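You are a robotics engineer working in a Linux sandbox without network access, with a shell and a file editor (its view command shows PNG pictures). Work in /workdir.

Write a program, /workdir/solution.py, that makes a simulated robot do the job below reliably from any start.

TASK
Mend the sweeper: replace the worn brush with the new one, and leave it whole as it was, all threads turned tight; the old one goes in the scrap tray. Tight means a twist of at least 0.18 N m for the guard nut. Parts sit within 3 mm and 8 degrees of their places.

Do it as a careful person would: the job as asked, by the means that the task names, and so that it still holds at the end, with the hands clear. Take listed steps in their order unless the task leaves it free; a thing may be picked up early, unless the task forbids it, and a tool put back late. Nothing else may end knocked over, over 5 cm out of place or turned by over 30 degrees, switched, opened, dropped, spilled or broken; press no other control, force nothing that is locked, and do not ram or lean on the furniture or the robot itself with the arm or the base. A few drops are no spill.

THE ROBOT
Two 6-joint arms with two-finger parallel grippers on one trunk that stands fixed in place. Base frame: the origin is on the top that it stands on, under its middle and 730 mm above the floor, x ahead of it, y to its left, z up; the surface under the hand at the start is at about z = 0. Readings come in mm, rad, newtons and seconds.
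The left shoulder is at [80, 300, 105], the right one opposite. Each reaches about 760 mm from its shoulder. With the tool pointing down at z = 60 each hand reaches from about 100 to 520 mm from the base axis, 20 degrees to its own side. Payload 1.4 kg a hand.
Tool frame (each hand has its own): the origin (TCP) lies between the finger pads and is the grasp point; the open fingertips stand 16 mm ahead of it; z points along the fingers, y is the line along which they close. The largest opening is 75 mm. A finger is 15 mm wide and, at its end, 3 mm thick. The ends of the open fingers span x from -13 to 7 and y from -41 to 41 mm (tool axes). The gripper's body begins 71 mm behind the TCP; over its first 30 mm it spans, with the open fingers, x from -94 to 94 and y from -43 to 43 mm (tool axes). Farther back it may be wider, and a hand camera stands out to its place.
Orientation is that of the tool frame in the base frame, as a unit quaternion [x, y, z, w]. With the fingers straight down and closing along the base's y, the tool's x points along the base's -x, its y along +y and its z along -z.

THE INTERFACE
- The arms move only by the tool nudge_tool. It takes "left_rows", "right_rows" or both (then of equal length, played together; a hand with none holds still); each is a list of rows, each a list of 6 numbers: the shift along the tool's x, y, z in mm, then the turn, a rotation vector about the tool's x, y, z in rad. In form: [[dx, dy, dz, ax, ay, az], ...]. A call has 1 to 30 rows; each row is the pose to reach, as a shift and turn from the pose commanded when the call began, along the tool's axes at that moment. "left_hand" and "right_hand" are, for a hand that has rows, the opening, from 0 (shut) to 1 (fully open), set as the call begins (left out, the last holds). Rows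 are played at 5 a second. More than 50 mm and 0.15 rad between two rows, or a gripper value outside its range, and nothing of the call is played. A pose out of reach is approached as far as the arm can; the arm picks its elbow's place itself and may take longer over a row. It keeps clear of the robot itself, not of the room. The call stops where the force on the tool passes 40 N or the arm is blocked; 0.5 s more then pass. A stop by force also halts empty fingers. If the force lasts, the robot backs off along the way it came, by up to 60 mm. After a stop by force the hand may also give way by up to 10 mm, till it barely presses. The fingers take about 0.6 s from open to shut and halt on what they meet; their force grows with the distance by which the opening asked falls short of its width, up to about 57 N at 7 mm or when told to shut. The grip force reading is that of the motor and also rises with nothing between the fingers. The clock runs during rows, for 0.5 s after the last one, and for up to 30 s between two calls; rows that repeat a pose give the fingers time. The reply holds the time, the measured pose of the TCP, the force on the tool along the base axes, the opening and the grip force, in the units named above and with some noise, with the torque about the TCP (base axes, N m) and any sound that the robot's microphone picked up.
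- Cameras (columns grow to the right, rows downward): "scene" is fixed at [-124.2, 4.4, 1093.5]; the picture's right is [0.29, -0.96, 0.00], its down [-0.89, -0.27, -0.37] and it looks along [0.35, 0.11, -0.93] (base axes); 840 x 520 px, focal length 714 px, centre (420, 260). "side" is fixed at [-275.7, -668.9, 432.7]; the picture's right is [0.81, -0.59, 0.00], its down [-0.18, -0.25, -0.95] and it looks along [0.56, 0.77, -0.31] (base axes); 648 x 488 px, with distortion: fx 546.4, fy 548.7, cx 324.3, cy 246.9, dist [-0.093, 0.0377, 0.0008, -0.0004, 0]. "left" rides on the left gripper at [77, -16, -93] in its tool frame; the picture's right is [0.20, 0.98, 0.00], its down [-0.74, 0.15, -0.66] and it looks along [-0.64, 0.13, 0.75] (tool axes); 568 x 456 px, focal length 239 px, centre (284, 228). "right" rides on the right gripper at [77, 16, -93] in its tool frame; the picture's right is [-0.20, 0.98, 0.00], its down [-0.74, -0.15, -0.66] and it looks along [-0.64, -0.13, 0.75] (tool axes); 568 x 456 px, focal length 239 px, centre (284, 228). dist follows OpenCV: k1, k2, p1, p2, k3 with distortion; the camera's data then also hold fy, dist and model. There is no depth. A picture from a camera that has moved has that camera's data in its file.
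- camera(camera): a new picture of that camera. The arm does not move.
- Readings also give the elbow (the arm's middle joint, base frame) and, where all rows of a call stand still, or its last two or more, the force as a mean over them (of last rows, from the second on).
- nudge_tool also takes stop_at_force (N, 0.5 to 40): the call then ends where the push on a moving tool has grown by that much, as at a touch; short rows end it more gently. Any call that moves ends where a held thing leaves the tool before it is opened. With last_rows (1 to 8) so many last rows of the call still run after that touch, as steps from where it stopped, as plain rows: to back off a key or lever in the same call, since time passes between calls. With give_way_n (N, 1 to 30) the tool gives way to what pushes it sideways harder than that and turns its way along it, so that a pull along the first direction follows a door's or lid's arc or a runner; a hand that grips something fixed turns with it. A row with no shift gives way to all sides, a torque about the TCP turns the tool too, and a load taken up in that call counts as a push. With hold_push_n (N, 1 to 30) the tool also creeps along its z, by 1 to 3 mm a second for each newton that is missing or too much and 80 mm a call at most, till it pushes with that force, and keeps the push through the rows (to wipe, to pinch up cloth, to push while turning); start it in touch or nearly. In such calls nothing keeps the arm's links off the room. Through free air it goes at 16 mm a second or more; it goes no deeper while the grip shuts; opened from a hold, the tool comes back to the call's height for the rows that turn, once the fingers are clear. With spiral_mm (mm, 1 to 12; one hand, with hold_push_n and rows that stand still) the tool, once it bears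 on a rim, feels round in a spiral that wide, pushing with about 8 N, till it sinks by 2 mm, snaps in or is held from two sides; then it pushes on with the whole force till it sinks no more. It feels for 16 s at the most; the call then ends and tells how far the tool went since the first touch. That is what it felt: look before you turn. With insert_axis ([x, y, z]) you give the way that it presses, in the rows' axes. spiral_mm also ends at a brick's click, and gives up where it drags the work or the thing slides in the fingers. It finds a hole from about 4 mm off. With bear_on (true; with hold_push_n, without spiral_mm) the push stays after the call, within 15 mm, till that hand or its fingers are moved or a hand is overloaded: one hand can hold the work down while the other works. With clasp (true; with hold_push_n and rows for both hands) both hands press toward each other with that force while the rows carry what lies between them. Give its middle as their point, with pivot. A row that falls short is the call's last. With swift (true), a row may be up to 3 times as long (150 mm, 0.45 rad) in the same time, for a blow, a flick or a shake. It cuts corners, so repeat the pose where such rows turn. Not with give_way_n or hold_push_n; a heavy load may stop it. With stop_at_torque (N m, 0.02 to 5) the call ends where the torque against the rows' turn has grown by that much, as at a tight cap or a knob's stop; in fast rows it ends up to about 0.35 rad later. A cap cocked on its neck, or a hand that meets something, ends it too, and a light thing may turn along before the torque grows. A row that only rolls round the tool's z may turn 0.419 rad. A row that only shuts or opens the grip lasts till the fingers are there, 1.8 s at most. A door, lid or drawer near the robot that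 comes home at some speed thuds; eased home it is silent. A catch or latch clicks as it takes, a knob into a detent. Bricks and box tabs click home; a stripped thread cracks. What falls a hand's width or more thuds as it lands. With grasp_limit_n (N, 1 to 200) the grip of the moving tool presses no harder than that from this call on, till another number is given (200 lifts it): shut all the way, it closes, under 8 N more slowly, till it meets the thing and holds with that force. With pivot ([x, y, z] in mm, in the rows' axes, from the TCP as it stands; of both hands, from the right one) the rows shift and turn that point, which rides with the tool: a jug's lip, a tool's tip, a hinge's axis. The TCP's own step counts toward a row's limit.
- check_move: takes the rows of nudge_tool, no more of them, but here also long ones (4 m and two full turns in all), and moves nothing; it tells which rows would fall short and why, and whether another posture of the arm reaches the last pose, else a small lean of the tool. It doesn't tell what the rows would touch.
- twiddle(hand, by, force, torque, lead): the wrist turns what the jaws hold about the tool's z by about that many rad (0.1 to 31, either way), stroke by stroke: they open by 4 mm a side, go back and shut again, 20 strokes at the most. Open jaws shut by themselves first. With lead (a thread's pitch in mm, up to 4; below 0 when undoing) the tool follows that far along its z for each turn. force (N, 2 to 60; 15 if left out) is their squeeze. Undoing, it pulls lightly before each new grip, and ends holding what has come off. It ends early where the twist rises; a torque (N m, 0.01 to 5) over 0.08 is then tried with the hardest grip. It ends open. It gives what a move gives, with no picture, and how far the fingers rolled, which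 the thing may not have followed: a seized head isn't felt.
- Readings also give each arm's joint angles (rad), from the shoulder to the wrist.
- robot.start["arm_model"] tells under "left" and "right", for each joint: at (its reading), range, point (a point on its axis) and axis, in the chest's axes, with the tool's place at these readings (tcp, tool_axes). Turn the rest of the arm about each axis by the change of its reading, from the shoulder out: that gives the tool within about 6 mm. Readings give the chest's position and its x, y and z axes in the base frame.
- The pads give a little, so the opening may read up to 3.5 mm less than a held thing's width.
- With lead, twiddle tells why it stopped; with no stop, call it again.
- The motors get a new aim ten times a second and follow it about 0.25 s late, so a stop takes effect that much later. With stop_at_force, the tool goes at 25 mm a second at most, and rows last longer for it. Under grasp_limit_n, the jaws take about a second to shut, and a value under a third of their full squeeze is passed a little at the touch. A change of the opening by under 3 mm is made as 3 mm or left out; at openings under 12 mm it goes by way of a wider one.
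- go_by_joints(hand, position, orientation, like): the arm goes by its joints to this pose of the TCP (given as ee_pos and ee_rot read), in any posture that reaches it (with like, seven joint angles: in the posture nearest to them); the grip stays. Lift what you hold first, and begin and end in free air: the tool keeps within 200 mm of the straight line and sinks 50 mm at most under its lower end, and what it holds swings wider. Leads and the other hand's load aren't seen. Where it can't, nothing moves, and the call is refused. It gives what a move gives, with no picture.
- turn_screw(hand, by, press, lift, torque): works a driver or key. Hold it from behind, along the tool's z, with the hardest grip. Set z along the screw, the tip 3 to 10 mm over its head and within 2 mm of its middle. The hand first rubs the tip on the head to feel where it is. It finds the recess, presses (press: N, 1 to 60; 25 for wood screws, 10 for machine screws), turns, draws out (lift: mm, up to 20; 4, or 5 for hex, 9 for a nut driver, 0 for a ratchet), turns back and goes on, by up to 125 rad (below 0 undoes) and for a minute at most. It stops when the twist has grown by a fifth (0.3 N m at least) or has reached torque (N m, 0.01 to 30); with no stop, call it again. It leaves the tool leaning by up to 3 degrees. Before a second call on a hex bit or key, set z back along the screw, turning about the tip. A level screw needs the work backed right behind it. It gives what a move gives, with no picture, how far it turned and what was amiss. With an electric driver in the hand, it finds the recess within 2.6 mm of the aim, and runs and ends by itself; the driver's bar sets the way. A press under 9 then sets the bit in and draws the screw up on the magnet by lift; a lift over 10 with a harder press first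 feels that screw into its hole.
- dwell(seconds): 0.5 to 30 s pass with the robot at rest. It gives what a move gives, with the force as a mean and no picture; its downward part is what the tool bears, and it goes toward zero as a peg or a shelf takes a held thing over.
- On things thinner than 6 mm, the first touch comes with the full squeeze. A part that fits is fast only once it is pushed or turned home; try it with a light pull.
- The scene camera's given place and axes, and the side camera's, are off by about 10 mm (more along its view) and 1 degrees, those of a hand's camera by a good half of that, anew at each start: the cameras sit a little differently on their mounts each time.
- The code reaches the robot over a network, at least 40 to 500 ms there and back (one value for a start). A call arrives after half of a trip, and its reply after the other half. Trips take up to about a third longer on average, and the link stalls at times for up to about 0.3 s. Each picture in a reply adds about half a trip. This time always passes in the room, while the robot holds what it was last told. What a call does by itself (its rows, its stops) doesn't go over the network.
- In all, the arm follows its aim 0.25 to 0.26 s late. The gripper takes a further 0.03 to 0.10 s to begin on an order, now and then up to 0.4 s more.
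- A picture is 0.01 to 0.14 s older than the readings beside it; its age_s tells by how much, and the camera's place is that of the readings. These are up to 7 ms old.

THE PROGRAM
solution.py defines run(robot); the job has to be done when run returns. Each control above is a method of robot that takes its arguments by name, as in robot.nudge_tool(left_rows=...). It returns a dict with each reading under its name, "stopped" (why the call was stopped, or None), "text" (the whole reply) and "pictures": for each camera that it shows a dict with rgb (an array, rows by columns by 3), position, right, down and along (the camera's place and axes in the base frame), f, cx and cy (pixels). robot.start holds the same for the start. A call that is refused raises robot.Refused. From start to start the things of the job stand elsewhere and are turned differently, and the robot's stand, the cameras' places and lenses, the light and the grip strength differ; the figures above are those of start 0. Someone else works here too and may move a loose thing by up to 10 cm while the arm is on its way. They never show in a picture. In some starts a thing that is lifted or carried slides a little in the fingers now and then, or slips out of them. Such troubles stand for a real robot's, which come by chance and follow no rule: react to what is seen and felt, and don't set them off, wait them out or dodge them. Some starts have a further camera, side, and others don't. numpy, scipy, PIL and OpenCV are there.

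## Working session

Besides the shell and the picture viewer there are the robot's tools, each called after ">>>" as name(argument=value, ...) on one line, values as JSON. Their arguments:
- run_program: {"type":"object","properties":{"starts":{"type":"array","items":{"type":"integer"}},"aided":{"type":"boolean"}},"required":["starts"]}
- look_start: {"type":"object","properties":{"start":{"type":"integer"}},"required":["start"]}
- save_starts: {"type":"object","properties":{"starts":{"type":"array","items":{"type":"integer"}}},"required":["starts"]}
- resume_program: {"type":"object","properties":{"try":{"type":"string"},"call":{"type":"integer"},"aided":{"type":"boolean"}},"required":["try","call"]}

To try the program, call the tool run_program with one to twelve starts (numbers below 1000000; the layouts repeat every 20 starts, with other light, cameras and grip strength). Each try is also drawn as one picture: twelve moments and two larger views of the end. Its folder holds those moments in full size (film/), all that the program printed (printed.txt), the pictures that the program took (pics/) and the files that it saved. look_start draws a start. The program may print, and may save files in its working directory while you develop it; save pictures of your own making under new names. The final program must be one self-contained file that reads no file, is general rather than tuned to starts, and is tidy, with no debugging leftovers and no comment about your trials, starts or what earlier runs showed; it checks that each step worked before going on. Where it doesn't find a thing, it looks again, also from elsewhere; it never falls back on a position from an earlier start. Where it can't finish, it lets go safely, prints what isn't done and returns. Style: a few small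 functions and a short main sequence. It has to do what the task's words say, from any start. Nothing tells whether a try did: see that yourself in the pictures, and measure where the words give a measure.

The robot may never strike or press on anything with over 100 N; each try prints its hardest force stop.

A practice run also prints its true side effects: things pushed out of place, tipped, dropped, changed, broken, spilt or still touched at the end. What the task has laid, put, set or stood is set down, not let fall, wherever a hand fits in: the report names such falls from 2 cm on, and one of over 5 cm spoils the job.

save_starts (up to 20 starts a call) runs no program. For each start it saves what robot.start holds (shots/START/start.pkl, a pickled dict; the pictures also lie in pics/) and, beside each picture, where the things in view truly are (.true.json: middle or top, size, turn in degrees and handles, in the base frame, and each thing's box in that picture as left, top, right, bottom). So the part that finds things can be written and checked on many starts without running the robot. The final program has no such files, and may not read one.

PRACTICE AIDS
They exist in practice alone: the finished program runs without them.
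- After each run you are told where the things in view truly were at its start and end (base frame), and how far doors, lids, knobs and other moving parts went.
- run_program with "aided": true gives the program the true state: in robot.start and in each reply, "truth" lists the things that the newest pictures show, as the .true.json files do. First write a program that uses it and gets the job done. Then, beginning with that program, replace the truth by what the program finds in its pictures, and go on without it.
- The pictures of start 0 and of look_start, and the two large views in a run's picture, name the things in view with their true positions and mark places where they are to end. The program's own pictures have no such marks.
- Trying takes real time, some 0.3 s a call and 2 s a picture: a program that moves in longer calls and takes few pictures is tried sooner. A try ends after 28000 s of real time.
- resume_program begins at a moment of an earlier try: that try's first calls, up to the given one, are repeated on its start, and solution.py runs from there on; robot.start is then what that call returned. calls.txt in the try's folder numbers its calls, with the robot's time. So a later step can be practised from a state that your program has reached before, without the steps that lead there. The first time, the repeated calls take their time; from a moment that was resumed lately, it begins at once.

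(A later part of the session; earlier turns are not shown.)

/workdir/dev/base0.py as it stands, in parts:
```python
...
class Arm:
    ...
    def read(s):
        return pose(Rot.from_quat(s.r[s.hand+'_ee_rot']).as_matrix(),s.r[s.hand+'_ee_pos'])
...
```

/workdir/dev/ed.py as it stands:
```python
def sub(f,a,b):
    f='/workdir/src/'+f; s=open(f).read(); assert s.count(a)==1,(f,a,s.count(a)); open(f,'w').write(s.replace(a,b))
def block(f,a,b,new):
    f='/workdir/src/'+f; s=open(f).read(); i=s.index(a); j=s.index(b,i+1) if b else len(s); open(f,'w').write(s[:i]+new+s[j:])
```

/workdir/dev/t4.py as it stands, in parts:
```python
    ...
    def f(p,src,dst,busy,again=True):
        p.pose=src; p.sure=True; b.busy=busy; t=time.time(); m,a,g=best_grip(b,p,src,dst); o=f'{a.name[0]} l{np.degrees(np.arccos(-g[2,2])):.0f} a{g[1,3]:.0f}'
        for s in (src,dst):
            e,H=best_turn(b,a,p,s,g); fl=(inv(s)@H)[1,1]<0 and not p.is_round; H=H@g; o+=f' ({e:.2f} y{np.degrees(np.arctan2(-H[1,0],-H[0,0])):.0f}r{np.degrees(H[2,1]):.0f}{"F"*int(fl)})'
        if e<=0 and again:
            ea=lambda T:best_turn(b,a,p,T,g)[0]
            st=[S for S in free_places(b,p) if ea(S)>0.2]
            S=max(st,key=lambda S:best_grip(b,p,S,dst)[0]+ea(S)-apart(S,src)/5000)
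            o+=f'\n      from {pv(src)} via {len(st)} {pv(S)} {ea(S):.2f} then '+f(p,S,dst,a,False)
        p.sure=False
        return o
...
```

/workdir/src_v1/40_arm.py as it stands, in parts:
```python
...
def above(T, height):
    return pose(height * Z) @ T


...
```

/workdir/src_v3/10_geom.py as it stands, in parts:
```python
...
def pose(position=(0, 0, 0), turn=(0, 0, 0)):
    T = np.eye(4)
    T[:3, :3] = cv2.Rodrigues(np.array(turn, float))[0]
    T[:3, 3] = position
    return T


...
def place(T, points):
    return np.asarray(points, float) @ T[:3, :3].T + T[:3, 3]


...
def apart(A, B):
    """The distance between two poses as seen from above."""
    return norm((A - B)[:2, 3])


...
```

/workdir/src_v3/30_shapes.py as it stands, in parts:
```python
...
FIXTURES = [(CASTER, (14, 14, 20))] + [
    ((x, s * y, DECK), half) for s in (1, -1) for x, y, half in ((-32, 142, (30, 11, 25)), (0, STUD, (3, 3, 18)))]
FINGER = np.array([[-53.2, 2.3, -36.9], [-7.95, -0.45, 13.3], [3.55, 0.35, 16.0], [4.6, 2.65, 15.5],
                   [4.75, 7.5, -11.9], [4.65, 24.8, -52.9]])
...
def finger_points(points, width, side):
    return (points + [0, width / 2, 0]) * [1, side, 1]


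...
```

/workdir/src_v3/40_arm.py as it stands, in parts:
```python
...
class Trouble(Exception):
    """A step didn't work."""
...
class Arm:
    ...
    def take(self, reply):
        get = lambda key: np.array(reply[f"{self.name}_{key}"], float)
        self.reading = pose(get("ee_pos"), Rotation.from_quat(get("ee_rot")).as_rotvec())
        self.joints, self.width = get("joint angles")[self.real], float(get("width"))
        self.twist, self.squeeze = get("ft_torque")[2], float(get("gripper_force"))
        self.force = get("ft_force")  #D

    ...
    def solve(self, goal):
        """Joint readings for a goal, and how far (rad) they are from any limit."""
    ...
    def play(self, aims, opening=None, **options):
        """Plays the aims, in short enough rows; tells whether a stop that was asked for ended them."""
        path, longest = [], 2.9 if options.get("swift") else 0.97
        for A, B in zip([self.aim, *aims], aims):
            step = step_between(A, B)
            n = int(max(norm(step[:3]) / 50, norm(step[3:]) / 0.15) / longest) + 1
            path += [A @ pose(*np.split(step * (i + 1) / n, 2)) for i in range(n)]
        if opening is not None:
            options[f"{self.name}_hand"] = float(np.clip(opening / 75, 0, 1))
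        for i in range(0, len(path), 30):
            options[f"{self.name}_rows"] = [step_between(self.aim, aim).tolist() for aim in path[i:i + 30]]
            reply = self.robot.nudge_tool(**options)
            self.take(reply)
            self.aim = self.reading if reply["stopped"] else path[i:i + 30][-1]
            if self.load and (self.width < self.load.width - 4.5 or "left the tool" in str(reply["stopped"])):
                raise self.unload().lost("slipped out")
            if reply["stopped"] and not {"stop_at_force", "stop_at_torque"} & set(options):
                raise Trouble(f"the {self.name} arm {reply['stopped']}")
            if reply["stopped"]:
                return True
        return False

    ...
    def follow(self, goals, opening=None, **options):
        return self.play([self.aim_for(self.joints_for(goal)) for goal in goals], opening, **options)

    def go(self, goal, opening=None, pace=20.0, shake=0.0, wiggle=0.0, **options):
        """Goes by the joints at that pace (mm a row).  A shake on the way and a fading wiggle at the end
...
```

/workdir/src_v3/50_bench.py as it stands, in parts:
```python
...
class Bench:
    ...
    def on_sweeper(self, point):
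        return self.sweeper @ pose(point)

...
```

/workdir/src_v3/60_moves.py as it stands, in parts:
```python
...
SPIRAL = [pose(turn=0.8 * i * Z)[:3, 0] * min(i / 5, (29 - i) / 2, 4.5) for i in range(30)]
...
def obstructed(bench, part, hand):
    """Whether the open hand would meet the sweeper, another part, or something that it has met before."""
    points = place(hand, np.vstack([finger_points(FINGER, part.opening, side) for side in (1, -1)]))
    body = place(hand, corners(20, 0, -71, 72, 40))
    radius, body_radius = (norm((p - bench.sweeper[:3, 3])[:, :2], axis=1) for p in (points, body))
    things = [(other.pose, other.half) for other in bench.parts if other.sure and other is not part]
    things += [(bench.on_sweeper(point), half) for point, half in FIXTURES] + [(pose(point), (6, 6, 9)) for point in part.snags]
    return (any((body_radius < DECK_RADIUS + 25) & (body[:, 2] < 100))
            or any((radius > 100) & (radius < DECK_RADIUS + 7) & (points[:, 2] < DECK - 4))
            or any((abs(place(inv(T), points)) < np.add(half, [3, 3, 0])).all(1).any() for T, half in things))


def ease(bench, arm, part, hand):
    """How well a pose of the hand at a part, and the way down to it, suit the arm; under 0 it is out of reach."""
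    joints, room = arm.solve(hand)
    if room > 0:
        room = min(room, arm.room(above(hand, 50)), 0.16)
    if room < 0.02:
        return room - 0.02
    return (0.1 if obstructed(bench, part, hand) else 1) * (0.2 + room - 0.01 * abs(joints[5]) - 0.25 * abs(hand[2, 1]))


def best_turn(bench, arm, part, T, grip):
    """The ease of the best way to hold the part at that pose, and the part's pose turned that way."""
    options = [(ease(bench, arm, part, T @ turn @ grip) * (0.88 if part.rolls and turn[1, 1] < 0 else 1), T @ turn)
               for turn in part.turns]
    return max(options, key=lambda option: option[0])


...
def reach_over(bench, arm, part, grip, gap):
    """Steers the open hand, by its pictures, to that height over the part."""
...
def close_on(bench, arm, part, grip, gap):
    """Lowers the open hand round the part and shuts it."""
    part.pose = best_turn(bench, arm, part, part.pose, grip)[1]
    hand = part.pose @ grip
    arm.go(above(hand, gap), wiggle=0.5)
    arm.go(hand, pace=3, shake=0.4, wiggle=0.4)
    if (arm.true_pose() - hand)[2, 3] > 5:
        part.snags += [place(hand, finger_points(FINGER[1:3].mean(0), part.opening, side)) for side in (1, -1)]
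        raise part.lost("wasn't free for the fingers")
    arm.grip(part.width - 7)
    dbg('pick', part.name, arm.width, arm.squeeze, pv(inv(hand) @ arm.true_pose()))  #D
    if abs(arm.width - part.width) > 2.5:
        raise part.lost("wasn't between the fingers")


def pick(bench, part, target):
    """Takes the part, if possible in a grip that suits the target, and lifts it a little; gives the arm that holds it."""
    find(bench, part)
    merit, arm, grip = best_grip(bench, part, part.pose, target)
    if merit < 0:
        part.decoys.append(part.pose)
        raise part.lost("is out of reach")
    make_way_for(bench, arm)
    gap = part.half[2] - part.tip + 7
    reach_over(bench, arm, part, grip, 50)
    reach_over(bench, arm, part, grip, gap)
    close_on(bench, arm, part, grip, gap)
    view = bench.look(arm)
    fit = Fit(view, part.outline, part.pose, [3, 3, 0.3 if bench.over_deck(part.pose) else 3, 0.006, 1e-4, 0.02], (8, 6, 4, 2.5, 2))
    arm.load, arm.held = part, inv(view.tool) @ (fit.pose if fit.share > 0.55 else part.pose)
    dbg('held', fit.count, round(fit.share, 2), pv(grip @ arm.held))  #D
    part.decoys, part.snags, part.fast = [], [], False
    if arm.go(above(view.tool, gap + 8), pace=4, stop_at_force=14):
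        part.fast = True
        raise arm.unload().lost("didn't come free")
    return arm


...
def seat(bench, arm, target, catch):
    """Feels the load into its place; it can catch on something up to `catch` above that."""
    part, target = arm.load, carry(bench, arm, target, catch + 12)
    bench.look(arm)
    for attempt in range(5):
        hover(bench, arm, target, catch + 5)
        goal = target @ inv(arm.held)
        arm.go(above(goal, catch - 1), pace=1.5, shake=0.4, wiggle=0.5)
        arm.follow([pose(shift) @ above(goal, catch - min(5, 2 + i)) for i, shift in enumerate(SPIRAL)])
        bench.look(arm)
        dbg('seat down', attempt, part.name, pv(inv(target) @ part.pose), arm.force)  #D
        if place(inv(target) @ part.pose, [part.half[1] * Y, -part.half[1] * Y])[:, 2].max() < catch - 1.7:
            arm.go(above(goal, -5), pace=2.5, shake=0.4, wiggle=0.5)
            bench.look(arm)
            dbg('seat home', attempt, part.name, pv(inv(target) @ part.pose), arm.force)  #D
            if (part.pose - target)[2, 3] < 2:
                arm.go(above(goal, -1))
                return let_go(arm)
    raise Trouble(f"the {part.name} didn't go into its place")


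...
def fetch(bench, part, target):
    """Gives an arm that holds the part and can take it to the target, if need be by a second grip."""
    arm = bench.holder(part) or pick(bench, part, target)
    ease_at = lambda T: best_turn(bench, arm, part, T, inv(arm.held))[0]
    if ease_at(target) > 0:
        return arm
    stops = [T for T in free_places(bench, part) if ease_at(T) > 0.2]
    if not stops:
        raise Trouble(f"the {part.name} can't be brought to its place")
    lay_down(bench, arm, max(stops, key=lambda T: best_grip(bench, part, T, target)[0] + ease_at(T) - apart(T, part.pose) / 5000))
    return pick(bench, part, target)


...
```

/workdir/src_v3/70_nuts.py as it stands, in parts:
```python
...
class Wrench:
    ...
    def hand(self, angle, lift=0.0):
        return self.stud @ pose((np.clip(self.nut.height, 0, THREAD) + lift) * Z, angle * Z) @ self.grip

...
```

```bash
cd /workdir; awk '/STATE put in the new/{f=1} /STATE put the guard back/{f=0} f' runs/012_start45/dbg.txt | grep -v '^  \[' | cut -c1-200 | grep -v settle
```

```text
STATE put in the new brush 224
grip guard [(np.float64(0.37), 'r', '[-0.  -5.5 13.4] [-119.3  119.3   15.7]')]
look 49 r 242 0.92 surprise [ 0.5 -1.8 -1.1] [-0.1  0.2  0. ] at [-63.6  -3.8 139.3]
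  refit guard True 224 0.85 [-0.   0.   0.1] [-0.1 -0.  -0.1] at [-66.6   2.   76.8] [-0.1 -0.   0.2]
  locate guard [-66.6   2.   76.8] [-0.1 -0.   0.2]
look 50 r 165 0.9 surprise [-0.5  1.1  0.3] [0.1 0.  0.3] at [-65.9  -1.9 103.5]
  refit guard True 259 0.97 [-0.1 -0.  -0.2] [ 0.1 -0.   0.1] at [-66.7   2.   76.6] [-0.  -0.   0.2]
  locate guard [-66.7   2.   76.6] [-0.  -0.   0.2]
pick guard 57.0 56.1 [0.6 0.7 0.8] [-0.2  0.1 -0.1]
look 51 r 155 0.9 surprise [ 0.5 -0.5  0.1] [-0.1 -0.  -0. ] at [-67.4  -3.9  89. ]
held 200 0.92 [-0.1  0.8  0.8] [ 0.2 -0.1 -0.3]
look 52 r 229 0.94 surprise [-0.7  1.6 -0.1] [ 0.1 -0.   0. ] at [ -1.5  -7.4 119.8]
  load guard 171 0.79 [-0.  -0.1 -0.1] | 172 [-0.  -0.1 -0.1] [-0.1 -0.  -0. ] at [ -2.3   0.3 107.1] [0.  0.  0.1]
look 53 r 226 0.96 surprise [ 0.7 -0.7  0.2] [ 0.   0.1 -0.1] at [ -1.   -5.5 114.1]
  load guard 170 0.79 [-0.  -0.  -0.1] | 170 [-0.  -0.  -0.1] [-0.1 -0.   0. ] at [ -0.5  -0.  101.7] [0.  0.  0.2]
hover guard [-0.5 -0.  25.2] [-0.1  0.1  0.2]
look 54 r 216 0.95 surprise [-0.6  0.2  0.2] [ 0.  -0.2  0. ] at [  1.8  -7.  105.3]
  load guard 179 0.82 [-0.1 -0.   0. ] | 182 [-0.1 -0.1  0. ] [-0.4 -0.   0. ] at [ 1.2 -0.7 92.9] [0.  0.  0.5]
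seat down 0 guard [ 1.2 -0.7 16.4] [-0.5 -0.3  0.5] [ 0.5 -0.4  0.8]
look 55 r 226 0.95 surprise [ 0.9 -0.9 -0.1] [ 0.1  0.2 -0.2] at [  0.5  -6.5 111.3]
  load guard 173 0.8 [-0.1 -0.  -0. ] | 172 [-0.1 -0.  -0. ] [-0.2 -0.   0. ] at [ 1.  -1.2 98.6] [0.  0.  0.1]
hover guard [ 1.  -1.2 22.1] [-0.1  0.3  0.1]
look 56 r 223 0.96 surprise [-0.2  0.5 -0. ] [-0.1 -0.1  0.1] at [  0.1  -7.1 111.1]
  load guard 172 0.8 [-0.  -0.  -0.1] | 173 [-0.  -0.  -0.1] [-0.  -0.   0.1] at [-0.4 -0.5 98.5] [0.  0.  0.3]
hover guard [-0.4 -0.5 22. ] [-0.2  0.4  0.3]
look 57 r 225 0.96 surprise [-0.   0.2 -0. ] [ 0.  0. -0.] at [ -0.2  -5.8 110.7]
  load guard 174 0.81 [-0. -0. -0.] | 173 [-0.  -0.  -0.1] [-0.  -0.   0.1] at [-0.5  0.5 98.1] [0.  0.  0.3]
hover guard [-0.5  0.5 21.6] [-0.2  0.5  0.3]
look 58 r 221 0.95 surprise [ 0.1  0.2 -0.1] [0.1 0.1 0.1] at [ -0.1  -6.8 110.8]
  load guard 173 0.8 [-0. -0. -0.] | 173 [-0.  -0.  -0.1] [ 0.  -0.   0.1] at [-0.4 -0.5 98.2] [0.  0.  0.3]
hover guard [-0.4 -0.5 21.7] [-0.4  0.5  0.3]
look 59 r 217 0.95 surprise [ 0.  -0.8  0. ] [-0.1 -0.1 -0.1] at [  0.4  -6.2 105.7]
  load guard 181 0.84 [-0. -0. -0.] | 183 [-0. -0. -0.] [-0. -0.  0.] at [ 0.2 -0.9 93.2] [0.  0.  0.3]
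seat down 1 guard [ 0.2 -0.9 16.7] [-0.2  0.1  0.3] [-0.3  0.  -0.3]
look 60 r 222 0.96 surprise [ 0.2  0.1 -0.1] [ 0.1 -0.  -0. ] at [  0.4  -5.7 111.6]
  load guard 175 0.81 [-0. -0. -0.] | 176 [-0. -0. -0.] [ 0.  -0.   0.1] at [ 0.3  0.5 99. ] [0.  0.  0.2]
hover guard [ 0.3  0.5 22.5] [-0.2  0.5  0.2]
look 61 r 217 0.95 surprise [ 0.  -0.3  0.1] [-0.   0.  -0.1] at [  0.8  -6.5 106. ]
  load guard 184 0.85 [-0. -0. -0.] | 184 [-0. -0. -0.] [ 0.1 -0.   0.1] at [ 0.6 -0.6 93.5] [0.  0.  0.3]
seat down 2 guard [ 0.6 -0.6 17. ] [-0.3  0.1  0.3] [0.6 1.1 0.3]
look 62 r 224 0.94 surprise [-0.6  0.9  0. ] [0.  0.  0.2] at [  0.5  -5.1 114.1]
  load guard 174 0.8 [-0.  -0.1 -0. ] | 174 [-0.  -0.  -0.1] [ 0.  -0.   0.1] at [ -0.3   2.1 101.6] [0.  0.  0.4]
hover guard [-0.3  2.1 25.1] [0.  0.1 0.4]
look 63 r 223 0.95 surprise [-0.2  0.2  0.2] [-0.  -0.   0.1] at [  0.4  -5.8 113.1]
  load guard 173 0.8 [-0.  -0.1 -0. ] | 174 [-0. -0. -0.] [ 0.1 -0.   0.1] at [ -0.1   0.6 100.7] [0.  0.  0.5]
hover guard [-0.1  0.6 24.2] [-0.2  0.3  0.5]
look 64 r 227 0.97 surprise [ 0.  -0.1 -0.2] [-0.1 -0.  -0. ] at [  0.4  -6.7 111.9]
  load guard 174 0.81 [-0.1 -0.1 -0. ] | 175 [-0.1 -0.  -0.1] [ 0.2 -0.   0.1] at [ 0.2 -0.7 99.1] [0.  0.  0.4]
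hover guard [ 0.2 -0.7 22.6] [-0.2  0.4  0.4]
look 65 r 223 0.96 surprise [ 0.9 -0.8 -0.3] [ 0.  -0.  -0.2] at [  0.3  -5.9 110.6]
  load guard 176 0.81 [-0.1 -0.  -0. ] | 178 [-0.1  0.  -0.1] [ 0.2 -0.   0.1] at [ 1.  -0.5 97.7] [0.  0.  0.3]
hover guard [ 1.  -0.5 21.2] [-0.2  0.2  0.3]
look 66 r 220 0.95 surprise [-0.6  0.2  0.4] [0. 0. 0.] at [  1.   -6.9 106. ]
  load guard 182 0.84 [-0.1 -0.1 -0. ] | 180 [-0.1  0.  -0.1] [ 0.2 -0.   0.1] at [ 0.3 -0.5 93.9] [0.  0.  0.2]
seat down 3 guard [ 0.3 -0.5 17.4] [ 0.1 -0.   0.2] [ 0.4  0.7 -0.6]
look 67 r 223 0.95 surprise [ 0.1 -0.  -0.1] [ 0.1 -0.   0. ] at [ -0.9  -7.3 111.6]
  load guard 176 0.81 [-0.  -0.1 -0. ] | 176 [-0.  -0.  -0.1] [ 0.3 -0.   0.1] at [-1.1 -1.2 98.9] [0.  0.  0.3]
hover guard [-1.1 -1.2 22.4] [-0.5  0.6  0.3]
look 68 r 224 0.95 surprise [-0.4  0.5 -0.1] [-0.   0.1  0.1] at [ -0.   -6.7 113.3]
  load guard 175 0.81 [-0.1 -0.1 -0.1] | 175 [-0.   0.  -0.1] [ 0.3 -0.   0.1] at [ -0.8  -0.1 100.6] [0.  0.  0.4]
hover guard [-0.8 -0.1 24.1] [-0.1  0.4  0.4]
look 69 r 221 0.96 surprise [ 0.2 -0.3 -0. ] [-0.   0.1 -0.1] at [ -0.4  -6.3 109.8]
  load guard 176 0.81 [-0.1 -0.1 -0. ] | 176 [-0.  -0.  -0.1] [ 0.3 -0.   0.1] at [-0.6 -0.6 97.2] [0.  0.  0.3]
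hover guard [-0.6 -0.6 20.7] [-0.3  0.5  0.3]
look 70 r 220 0.94 surprise [-0.2  0.3  0.1] [-0.  -0.1 -0.1] at [  0.2  -5.9 113.3]
  load guard 173 0.8 [-0.1 -0.1 -0. ] | 173 [-0.   0.  -0.1] [ 0.3 -0.   0.1] at [ -0.2   0.5 100.7] [0.  0.  0.4]
hover guard [-0.2  0.5 24.2] [-0.3  0.5  0.4]
look 71 r 222 0.94 surprise [ 0.4 -0.5  0.3] [0.  0.1 0. ] at [  1.6  -5.5 106.8]
  load guard 181 0.84 [-0.1 -0.1 -0. ] | 182 [-0.1 -0.  -0. ] [ 0.2 -0.   0.1] at [ 1.8  0.2 94.5] [0.  0.  0.5]
seat down 4 guard [ 1.8  0.2 18. ] [-0.1 -0.1  0.5] [0.4 0.2 1.6]
TROUBLE 281 the guard didn't go into its place
look 72 r 231 0.94 surprise [ 0.5 -0.5 -0.3] [-0.1 -0.1 -0. ] at [  2.3  -4.9 122.1]
  load guard 171 0.79 [-0.1 -0.1 -0. ] | 173 [-0.1 -0.1 -0.1] [ 0.1 -0.   0.1] at [  2.6   0.9 109.2] [0.  0.  0.2]
look 73 r 227 0.96 surprise [-1.4  1.7 -0.2] [-0.   0.1  0.2] at [  0.   -5.8 111.1]
  load guard 172 0.79 [-0.  -0.  -0.1] | 171 [-0.   0.  -0.1] [ 0.5 -0.   0.1] at [-1.7  2.  98.3] [0.  0.  0.5]
hover guard [-1.7  2.  21.8] [-0.3  0.6  0.5]
look 74 r 227 0.96 surprise [ 0.8 -0.8  0.3] [ 0.2 -0.1 -0.1] at [  0.3  -7.1 113.5]
  load guard 172 0.8 [-0.1 -0.1 -0. ] | 174 [-0.1  0.  -0.1] [ 0.5 -0.   0.1] at [  0.8  -1.7 101.3] [0.  0.  0.3]
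hover guard [ 0.8 -1.7 24.8] [-0.2  0.4  0.3]
look 75 r 225 0.96 surprise [-0.1  0.1 -0.1] [ 0.  0. -0.] at [  0.5  -6.8 112.2]
  load guard 177 0.82 [-0.1 -0.1 -0. ] | 178 [-0.   0.  -0.1] [ 0.5 -0.   0.1] at [ 0.1 -0.6 99.5] [0.  0.  0.2]
hover guard [ 0.1 -0.6 23. ] [-0.3  0.4  0.2]
look 76 r 221 0.95 surprise [-0.1 -0.   0.1] [-0.1 -0.1  0. ] at [  1.6  -5.6 107.1]
  load guard 180 0.83 [-0.1 -0.1  0. ] | 178 [-0.1 -0.  -0. ] [ 0.4 -0.   0.1] at [ 1.4  0.5 94.6] [0.  0.  0.3]
seat down 0 guard [ 1.4  0.5 18.1] [-0.3 -0.5  0.3] [-0.1  0.2  0.6]
look 77 r 225 0.96 surprise [ 0.1 -0.3 -0.4] [-0.   0.  -0.1] at [  1.8  -5.3 113.7]
  load guard 176 0.81 [-0.1 -0.1 -0. ] | 175 [-0.1 -0.  -0.1] [ 0.4 -0.   0.1] at [  1.6   0.5 100.7] [0.  0.  0.2]
hover guard [ 1.6  0.5 24.2] [-0.3  0.4  0.2]
look 78 r 225 0.95 surprise [ 0.2 -0.1  0.5] [ 0.2 -0.   0.1] at [ -1.1  -5.8 112.4]
  load guard 172 0.79 [-0.1 -0.1  0. ] | 173 [-0.1  0.  -0.1] [ 0.9 -0.   0.1] at [ -1.2   0.3 100.4] [0.  0.  0.5]
hover guard [-1.2  0.3 23.9] [-0.3  0.5  0.5]
look 79 r 222 0.95 surprise [-0.1  0.1 -0.4] [-0.1  0.1  0. ] at [  0.2  -5.9 112.2]
  load guard 170 0.78 [-0.1 -0.1  0. ] | 173 [-0.1  0.  -0.1] [ 0.8 -0.   0.1] at [-0.2  0.3 99.3] [0.  0.  0.4]
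hover guard [-0.2  0.3 22.8] [-0.2  0.4  0.4]
look 80 r 217 0.94 surprise [ 0.2 -0.   0.2] [-0.1 -0.1 -0. ] at [  0.6  -6.5 104.2]
  load guard 182 0.84 [-0.1 -0.1  0. ] | 185 [-0.1  0.  -0.1] [ 0.9 -0.   0.1] at [ 0.6 -0.3 91.8] [ 0.  0. -0.]
seat down 1 guard [ 0.6 -0.3 15.3] [-0.2  0.3 -0. ] [-0.5  0.  -1.2]
look 81 r 221 0.96 surprise [-0.3  0.7  0.3] [-0.1 -0.   0.1] at [ 0.4 -7.9 88.6]
  load guard 216 1.0 [ 0. -0.  0.] | 214 [ 0.  -0.   0.1] [ 0.4 -0.   0.1] at [-0.  -1.  76.3] [0.  0.  0.2]
seat home 1 guard [-0.  -1.  -0.2] [-0.3 -0.2  0.2] [0.2 0.5 1. ]
look 82 r 403 0.95 surprise [ 0.  -0.1  0.1] [ 0.   0.1 -0.1] at [  1.   -5.8 111. ]
  refit guard True 263 0.99 [-0.1  0.4  0.2] [-0.  -0.   0.1] at [-0.1 -0.8 76.7] [-0.  -0.   0.3]
  locate guard [-0.1 -0.8 76.7] [-0.  -0.   0.3]
```

```bash
cd /workdir; awk '/TROUBLE 252/{f=1} /TROUBLE 263/{f=0} f' runs/012_start50/dbg.txt | cut -c1-400
```

```text
TROUBLE 252 the right arm can't reach [ 396. -383.   97.]
grip new brush [(np.float64(0.13), 'r', '[ 0.   4.7 10.4] [122.  122.  -10.7]')]
  [253] {'right_rows': '3x[1.18, -4.18, -51.08, 0.07, 0.03, 0.02]'} t=651.4 p=[453.8, -372.4, 138.9] F=[0.9, -1.3, 0.2] M=[0.0, 0.01, 0.01] w=44.1 g=0.1 right joints allow a turn about the tool's z of: [0.698, 0.0]
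  [254] {'right_hand': 0.59, 'right_rows': '30x[-23.72, 36.97, 2.52, 0.35, -0.21, 2.76]'} t=658.2 p=[411.5, -359.2, 141.0] F=[1.1, -0.4, -0.3] M=[0.0, -0.02, 0.01] w=44.1 g=0.1 right joints allow a turn about the tool's z of: [1.396, -2.793]
  [255] {'right_hand': 0.59, 'right_rows': '3x[-5.53, 7.04, 2.62, -0.01, -0.03, 0.28]'} t=659.7 p=[420.5, -359.7, 141.2] F=[-0.5, 0.6, -0.3] M=[0.0, -0.02, 0.02] w=44.1 g=0.0 right joints allow a turn about the tool's z of: [1.047, -3.142]
  [256] {'right_rows': '6x[9.32, -5.53, 38.84, -0.0, -0.0, -0.0]'} t=661.7 p=[422.5, -360.6, 105.3] F=[0.3, -0.1, 1.0] M=[0.01, 0.05, 0.01] w=44.1 g=0.0 right joints allow a turn about the tool's z of: [1.047, -3.142]
  [257] {'camera': 'right'}
look 52 r 0 0.0 surprise [0. 0. 0.] [-0. -0.  0.] at [  24.9 -296.2  103.5]
  refit new brush True 146 0.88 [ 0.7 -3.6  1.3] [ 1.2  0.  -0.4] at [  20.3 -304.2   24.8] [ 0.7  0.1 22.1]
  locate new brush [  20.3 -304.2   24.8] [ 0.7  0.1 22.1]
  [258] {'right_hand': 0.59, 'right_rows': '2x[-8.33, 1.4, -18.27, -0.13, 0.01, 0.04]'} t=663.4 p=[421.9, -364.6, 120.0] F=[1.3, -0.3, 0.6] M=[0.02, 0.01, 0.01] w=44.1 g=0.0 right joints allow a turn about the tool's z of: [1.047, -3.142]
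  [259] {'right_rows': '6x[8.2, -10.54, 36.29, 0.0, 0.0, -0.0]'} t=665.4 p=[425.5, -366.8, 88.5] F=[0.3, -0.1, 0.2] M=[0.0, 0.03, -0.03] w=44.1 g=0.0 right joints allow a turn about the tool's z of: [1.047, -3.142]
  [260] {'right_rows': '11x[1.62, -2.09, 7.13, 0.0, 0.0, -0.0]'} t=668.5 p=[425.2, -365.9, 75.7] F=[0.0, -0.5, -0.2] M=[0.0, -0.02, 0.02] w=44.1 g=0.1 right joints allow a turn about the tool's z of: [1.047, -3.142]
  settle [-19.7  -5.1 -17.1] [-7.8 -5.2 -7.6]
  [261] {'camera': 'right'}
look 53 r 0 0.0 surprise [0. 0. 0.] [-0. -0.  0.] at [  27.9 -301.2   73.9]
  refit new brush True 123 0.83 [ 0.1  1.3 -0.3] [ 0.1 -0.   0.3] at [  19.9 -302.9   24.5] [ 0.8  0.2 22.4]
  locate new brush [  19.9 -302.9   24.5] [ 0.8  0.2 22.4]
  [262] {'right_rows': '14x[1.77, 3.3, 1.1, 0.27, 0.02, -0.06]'} t=672.5 p=[427.3, -362.8, 76.7] F=[0.7, 0.6, 0.5] M=[-0.01, 0.01, 0.04] w=44.1 g=0.0 right joints allow a turn about the tool's z of: [1.047, -3.142]
  [263] {'right_rows': '21x[6.17, -0.01, 29.36, -0.0, -0.0, -0.0]'} t=677.5 p=[428.7, -363.5, 47.5] F=[-0.2, -0.2, 0.4] M=[0.0, 0.04, 0.01] w=44.1 g=0.5 right joints allow a turn about the tool's z of: [1.047, -3.142]
```

```bash
cd /workdir; for w in guard 'new brush' nut; do echo "== $w"; for d in runs/01[02]_start*; do echo -n "$(basename $d): "; grep -E "seat down . .*$w" $d/dbg.txt | sed -E 's/seat down (.)[^[]*\[ *([-0-9.]+) +([-0-9.]+) +([-0-9.]+) *\].*/\1:\4/' | tr '\n' ' '; echo; done; done
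```

```text
== guard
010_start0: 0:13.2 
010_start1: 0:14. 
010_start12: 0:12.9 
010_start18: 0:13.2 
010_start19: 0:12.8 
010_start2: 0:13.8 
010_start3: 0:16.5 1:14. 
010_start4: 0:11.2 
010_start6: 
010_start7: 0:13.1 
010_start8: 0:13.4 
010_start9: 0:12. 
012_start40: 0:13.4 
012_start41: 0:15.3 
012_start42: 0:13.8 
012_start43: 0:10.9 
012_start44: 0:14.8 
012_start45: 0:16.4 1:16.7 2:17. 3:17.4 4:18. 0:18.1 1:15.3 
012_start46: 0:12.7 
012_start47: 0:12.6 
012_start49: 0:13. 
012_start50: 
012_start52: 0:13.7 
012_start59: 0:13.9 
== new brush
010_start0: 0:19. 
010_start1: 0:19.6 
010_start12: 0:17.9 
010_start18: 0:18.9 
010_start19: 0:20.4 
010_start2: 0:20.7 1:19.4 
010_start3: 0:16.8 
010_start4: 0:20.7 1:21.1 2:19.7 
010_start6: 
010_start7: 0:17. 
010_start8: 0:20.5 1:18.2 
010_start9: 0:20.1 
012_start40: 0:20.9 1:17.8 
012_start41: 0:19.4 
012_start42: 0:18.7 
012_start43: 0:16.6 
012_start44: 0:19.6 
012_start45: 0:20. 1:21.3 2:19.9 
012_start46: 0:19.7 
012_start47: 0:19.8 
012_start49: 0:20.9 1:20.3 2:20.1 
012_start50: 
012_start52: 0:18.7 
012_start59: 0:19.6 
== nut
010_start0: 0:-0.3 0:0.8 
010_start1: 0:-0.3 0:0.6 
010_start12: 0:-0.4 0:0.2 
010_start18: 0:-0.3 0:-0.4 
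010_start19: 0:0.3 0:4.1 1:0.9 
010_start2: 0:-0.9 0:0.9 
010_start3: 0:0.2 0:0.2 
010_start4: 0:-0.1 0:-0.1 
010_start6: 
010_start7: 0:-0.1 0:0.7 
010_start8: 0:0.9 0:0.1 
010_start9: 0:0.2 0:-0.3 
012_start40: 0:-0.2 0:0.9 
012_start41: 0:0.4 0:-0.3 
012_start42: 0:0.3 0:-0.1 
012_start43: 0:-0.1 0:-0. 
012_start44: 0:3.3 1:0.1 0:0.2 
012_start45: 0:3. 1:0. 0:3.5 1:0.4 
012_start46: 0:0.3 0:1. 
012_start47: 0:-0. 0:4.8 1:4.8 2:0.7 
012_start49: 0:-0.4 0:0.2 
012_start50: 
012_start52: 0:-0.2 0:0.1 
012_start59: 0:-0.1 0:0.5 
```

```bash
cd /workdir; grep -c "out of reach, appr" runs/01[012]_start*/dbg.txt | grep -v ':0'; grep -h "out of reach, appr" runs/01[012]_start*/dbg.txt | sed -E 's/t=.*g=[-0-9.]+//' | cut -c1-330 | head -30; echo; cat runs/01[012]_start*/dbg.txt | grep '^  \[' | sed -E 's/^.*g=[-0-9.]+//; s/^.*\}//; s/(left|right) joints allow.*//; s/[-0-9.]+/N/g' | cut -c1-160 | sort | uniq -c | sort -rn | head -40
```

```text
runs/012_start50/dbg.txt:7
  [184] {'right_rows': '11x[-0.0, 0.0, -0.0, 0.0, 0.0, 0.0]'}  right hand out of reach, approached as far as the arm can: row 3 (row 3: joint 6 at its end (1 is at the shoulder); short by 10.0 mm and 0.052 rad) right joints allow a turn about the tool's z of: [4.189, 0.0]
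  [198] {'right_rows': '11x[0.1, -0.1, 0.81, 0.0, -0.0, 0.0]'}  right hand out of reach, approached as far as the arm can: row 3 (row 3: joint 6 at its end (1 is at the shoulder); short by 7.0 mm and 0.035 rad) right joints allow a turn about the tool's z of: [4.189, 0.0]
  [201] {'right_rows': '20x[3.6, -3.52, 29.56, 0.0, 0.0, -0.0]'}  right hand out of reach, approached as far as the arm can: row 4 (row 4: joint 6 at its end (1 is at the shoulder); short by 4.0 mm and 0.017 rad) right joints allow a turn about the tool's z of: [4.189, 0.0]
  [202] {'right_rows': '6x[-9.13, 4.54, -89.59, 0.03, 0.01, 0.0]'}  right hand out of reach, approached as far as the arm can: row 6 (row 6: joint 4, 6 at its end (1 is at the shoulder); short by 16.0 mm and 0.0 rad) right joints allow a turn about the tool's z of: [0.175, 0.0]
  [213] {'right_rows': '11x[0.21, -0.2, 1.75, 0.0, -0.0, 0.0]'}  right hand out of reach, approached as far as the arm can: row 3 (row 3: joint 6 at its end (1 is at the shoulder); short by 8.0 mm and 0.035 rad) right joints allow a turn about the tool's z of: [4.189, 0.0]
  [228] {'right_rows': '11x[0.65, -0.65, 5.43, 0.0, -0.0, 0.0]'}  right hand out of reach, approached as far as the arm can: row 3 (row 3: joint 6 at its end (1 is at the shoulder); short by 9.0 mm and 0.052 rad) right joints allow a turn about the tool's z of: [4.189, 0.0]
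  [243] {'right_rows': '11x[0.85, -0.82, 6.9, 0.0, -0.0, 0.0]'}  right hand out of reach, approached as far as the arm can: row 3 (row 3: joint 6 at its end (1 is at the shoulder); short by 15.0 mm and 0.07 rad) right joints allow a turn about the tool's z of: [4.189, 0.0]

  11403  
   2810 
      6  right hand out of reach, approached as far as the arm can: row N (row N: joint N at its end (N is at the shoulder); short by N mm and N rad) 
      1  right hand out of reach, approached as far as the arm can: row N (row N: joint N, N at its end (N is at the shoulder); short by N mm and N rad) 
```

```bash
cd /workdir; python3 - <<'E'
exec(open('dev/ed.py').read())
sub('40_arm.py','''            self.take(reply)
            self.aim = self.reading if reply["stopped"] else path[i:i + 30][-1]
''','''            self.take(reply)
            fell_short = "out of reach" in reply["text"]
            self.aim = self.reading if reply["stopped"] or fell_short else path[i:i + 30][-1]
''')
sub('40_arm.py','''            if reply["stopped"] and not {''','''            if fell_short:
                raise Trouble(f"the {self.name} arm came to the end of its reach")
            if reply["stopped"] and not {''')
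sub('60_moves.py','''    things += [(bench.on_sweeper(point), half) for point, half in FIXTURES] + [(pose(point), (6, 6, 9)) for point in part.snags]
''','''    things += [(bench.on_sweeper(point), half) for point, half in FIXTURES]
    things += [(pose(part.pose[:3, 3] + offset), (6, 6, 9)) for offset in part.snags]
''')
sub('60_moves.py','''        part.snags += [place(hand, finger_points(FINGER[1:3].mean(0), part.opening, side)) for side in (1, -1)]
''','''        part.snags += [place(hand, finger_points(FINGER[1:3].mean(0), part.opening, side)) - part.pose[:3, 3] for side in (1, -1)]
''')
block('60_moves.py','def ease(','def best_turn','''def ease(bench, arm, part, hand):
    """How well a pose of the hand at a part, and the way down to it, suit the arm: up to 1, under 0 if out of reach."""
    joints, room = arm.solve(hand)
    if room > 0:
        room = min(room, arm.room(above(hand, 50)), 0.17)
    if room < 0.03:
        return room - 0.03
    return (room - 0.03) / 0.14 * (1 - 0.03 * abs(joints[5]) - 0.7 * abs(hand[2, 1])) * (0.1 if obstructed(bench, part, hand) else 1)


''')
sub('60_moves.py','''    reach_over(bench, arm, part, grip, 50)
''','''    reach_over(bench, arm, part, grip, 50)
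    if best_turn(bench, arm, part, part.pose, grip)[0] < 0.7 * merit:
        raise Trouble(f"the {part.name} needs another grip")
''')
sub('60_moves.py','ease_at(T) > 0.2]','ease_at(T) > 0.5]')
sub('60_moves.py','apart(T, part.pose) / 5000','apart(T, part.pose) / 1800')
sub('60_moves.py','''        arm.follow([pose(shift) @ above(goal, catch - min(5, 2 + i)) for i, shift in enumerate(SPIRAL)])
''','''        depth = 5 + 0.75 * attempt
        arm.follow([pose(shift) @ above(goal, catch - min(depth, 2 + i)) for i, shift in enumerate(SPIRAL)])
        arm.go(above(goal, catch - depth), wiggle=0.4)
''')
E
sed -i 's/ea(S)>0.2\]/ea(S)>0.5]/; s/apart(S,src)\/5000/apart(S,src)\/1800/' dev/t4.py; dev/mk.sh; python3 dev/t4.py
```

```text
0 [300.  90.] new r l20 a-6 (0.97 y78r0) (0.98 y90r0) 1.4 | 
    worn l l15 a5 (0.97 y-90r0) (0.85 y90r0F) | guard r l20 a-6 (0.98 y90r0) (0.99 y90r0) | nut l l15 a-5 (1.00 y-60r0) (1.00 y-30r0) | nut r l15 a-5 (1.00 y75r0) (1.00 y45r0) 
1 [400. -60.] new r l15 a-5 (0.95 y84r0) (0.97 y90r0) 1.3 | 
    worn l l25 a7 (0.98 y-90r0) (0.95 y-90r0) | guard r l20 a-6 (0.97 y90r0) (0.97 y90r0) | nut l l15 a-5 (1.00 y-60r0) (1.00 y-45r0) | nut r l15 a-5 (1.00 y45r0) (1.00 y30r0) 
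2 [300.  40.] new r l15 a-5 (0.96 y71r0) (0.98 y90r0) 1.3 | 
    worn l l15 a5 (0.98 y-90r0) (0.85 y90r0F) | guard r l15 a-5 (0.98 y90r0) (0.99 y90r0) | nut l l15 a-5 (1.00 y-60r0) (1.00 y-30r0) | nut r l15 a-5 (1.00 y75r0) (1.00 y45r0) 
3 [400.  40.] new r l15 a-5 (0.94 y108r0) (0.88 y92r-8) 1.4 | 
    worn l l15 a5 (0.97 y-90r0) (0.94 y-90r0) | guard l l20 a6 (0.97 y-90r0) (0.98 y-90r0) | nut l l15 a-5 (1.00 y-45r0) (1.00 y-30r0) | nut r l15 a-5 (1.00 y60r0) (1.00 y30r0) 
4 [400. -10.] new r l20 a-6 (0.95 y100r0) (0.97 y90r0) 1.5 | 
    worn l l20 a6 (0.97 y-90r0) (0.95 y-90r0) | guard r l20 a-6 (0.97 y90r0) (0.98 y90r0) | nut l l15 a-5 (1.00 y-45r0) (1.00 y-30r0) | nut r l15 a-5 (1.00 y45r0) (1.00 y30r0) 
5 [400. -60.] new r l15 a-5 (0.96 y56r0) (0.97 y90r0) 1.3 | 
6 [ 400. -110.] new r l15 a-5 (0.96 y60r0) (0.97 y90r0) 1.4 | 
    worn r l25 a-7 (0.97 y90r0) (0.79 y97r-16) | guard r l15 a-5 (0.97 y90r0) (0.97 y90r0) | nut r l20 a-6 (1.00 y45r0) (1.00 y45r0) | nut r l15 a-5 (1.00 y30r0) (1.00 y15r0) 
7 [400. -60.] new r l10 a-5 (0.95 y82r0) (0.88 y91r-8) 1.5 | 
8 [350. -10.] new r l10 a-5 (0.95 y91r0) (0.92 y90r0) 1.4 | 
    worn l l15 a5 (0.98 y-90r0) (0.95 y-90r0) | guard r l15 a-5 (0.98 y90r0) (0.98 y90r0) | nut l l15 a-5 (1.00 y-60r0) (1.00 y-30r0) | nut r l15 a-5 (1.00 y60r0) (1.00 y30r0) 
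9 [400.  40.] new r l15 a5 (0.97 y-57r0) (-0.41 y-92r8)
      from [ 401. -297.   25.] [ 0.  0. 33.] via 6 [ 230.  -300.1   17. ] [0. 0. 0.] 0.95 then r l15 a-5 (0.95 y90r0) (0.88 y92r-8) 12.5 | 
10 [400. -60.] new r l15 a5 (0.97 y-72r0) (-0.18 y-90r0)
      from [ 402. -371.   25.] [ 0.  0. 18.] via 5 [ 224.3 -344.1   17. ] [  0.   0. -15.] 0.95 then r l15 a-5 (0.95 y75r0) (0.97 y90r0) 10.1 | 
11 [350. -10.] new r l15 a-5 (0.96 y80r0) (0.98 y90r0) 1.4 | 
12 [350. -10.] new r l15 a5 (0.97 y-69r0) (-0.29 y-88r-8)
      from [ 230. -356.   25.] [ 0.  0. 21.] via 2 [ 398.2 -390.5   17. ] [  0.   0. -15.] 0.95 then r l15 a-5 (0.95 y75r0) (0.98 y90r0) 5.6 | 
13 [300.  90.] new r l15 a-5 (0.96 y91r0) (0.91 y90r0) 1.7 | 
14 [400. -60.] new r l15 a-5 (0.96 y60r0) (0.97 y90r0) 1.5 | 
15 [400.  40.] new r l15 a-5 (0.96 y77r0) (0.88 y92r-8) 1.6 | 
16 [300.  40.] new r l15 a-5 (0.95 y91r0) (0.98 y90r0) 1.5 | 
17 [400. -60.] new r l15 a-5 (0.96 y58r0) (0.97 y90r0) 1.4 | 
18 [350.  40.] new r l15 a-5 (0.97 y57r0) (0.98 y90r0) 1.3 | 
    worn l l15 a5 (0.97 y-90r0) (0.86 y-90r0) | guard r l20 a-6 (0.98 y90r0) (0.98 y90r0) | nut l l15 a-5 (1.00 y-45r0) (1.00 y-30r0) | nut r l15 a-5 (1.00 y60r0) (1.00 y45r0) 
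19 [400. -60.] new r l15 a5 (0.99 y-55r0) (-0.18 y-90r0)
      from [ 229. -389.   25.] [ 0.  0. 35.] via 3 [ 398.1 -390.5   17. ] [  0.   0. -15.] 0.95 then r l15 a-5 (0.95 y75r0) (0.97 y90r0) 7.3 | 
```

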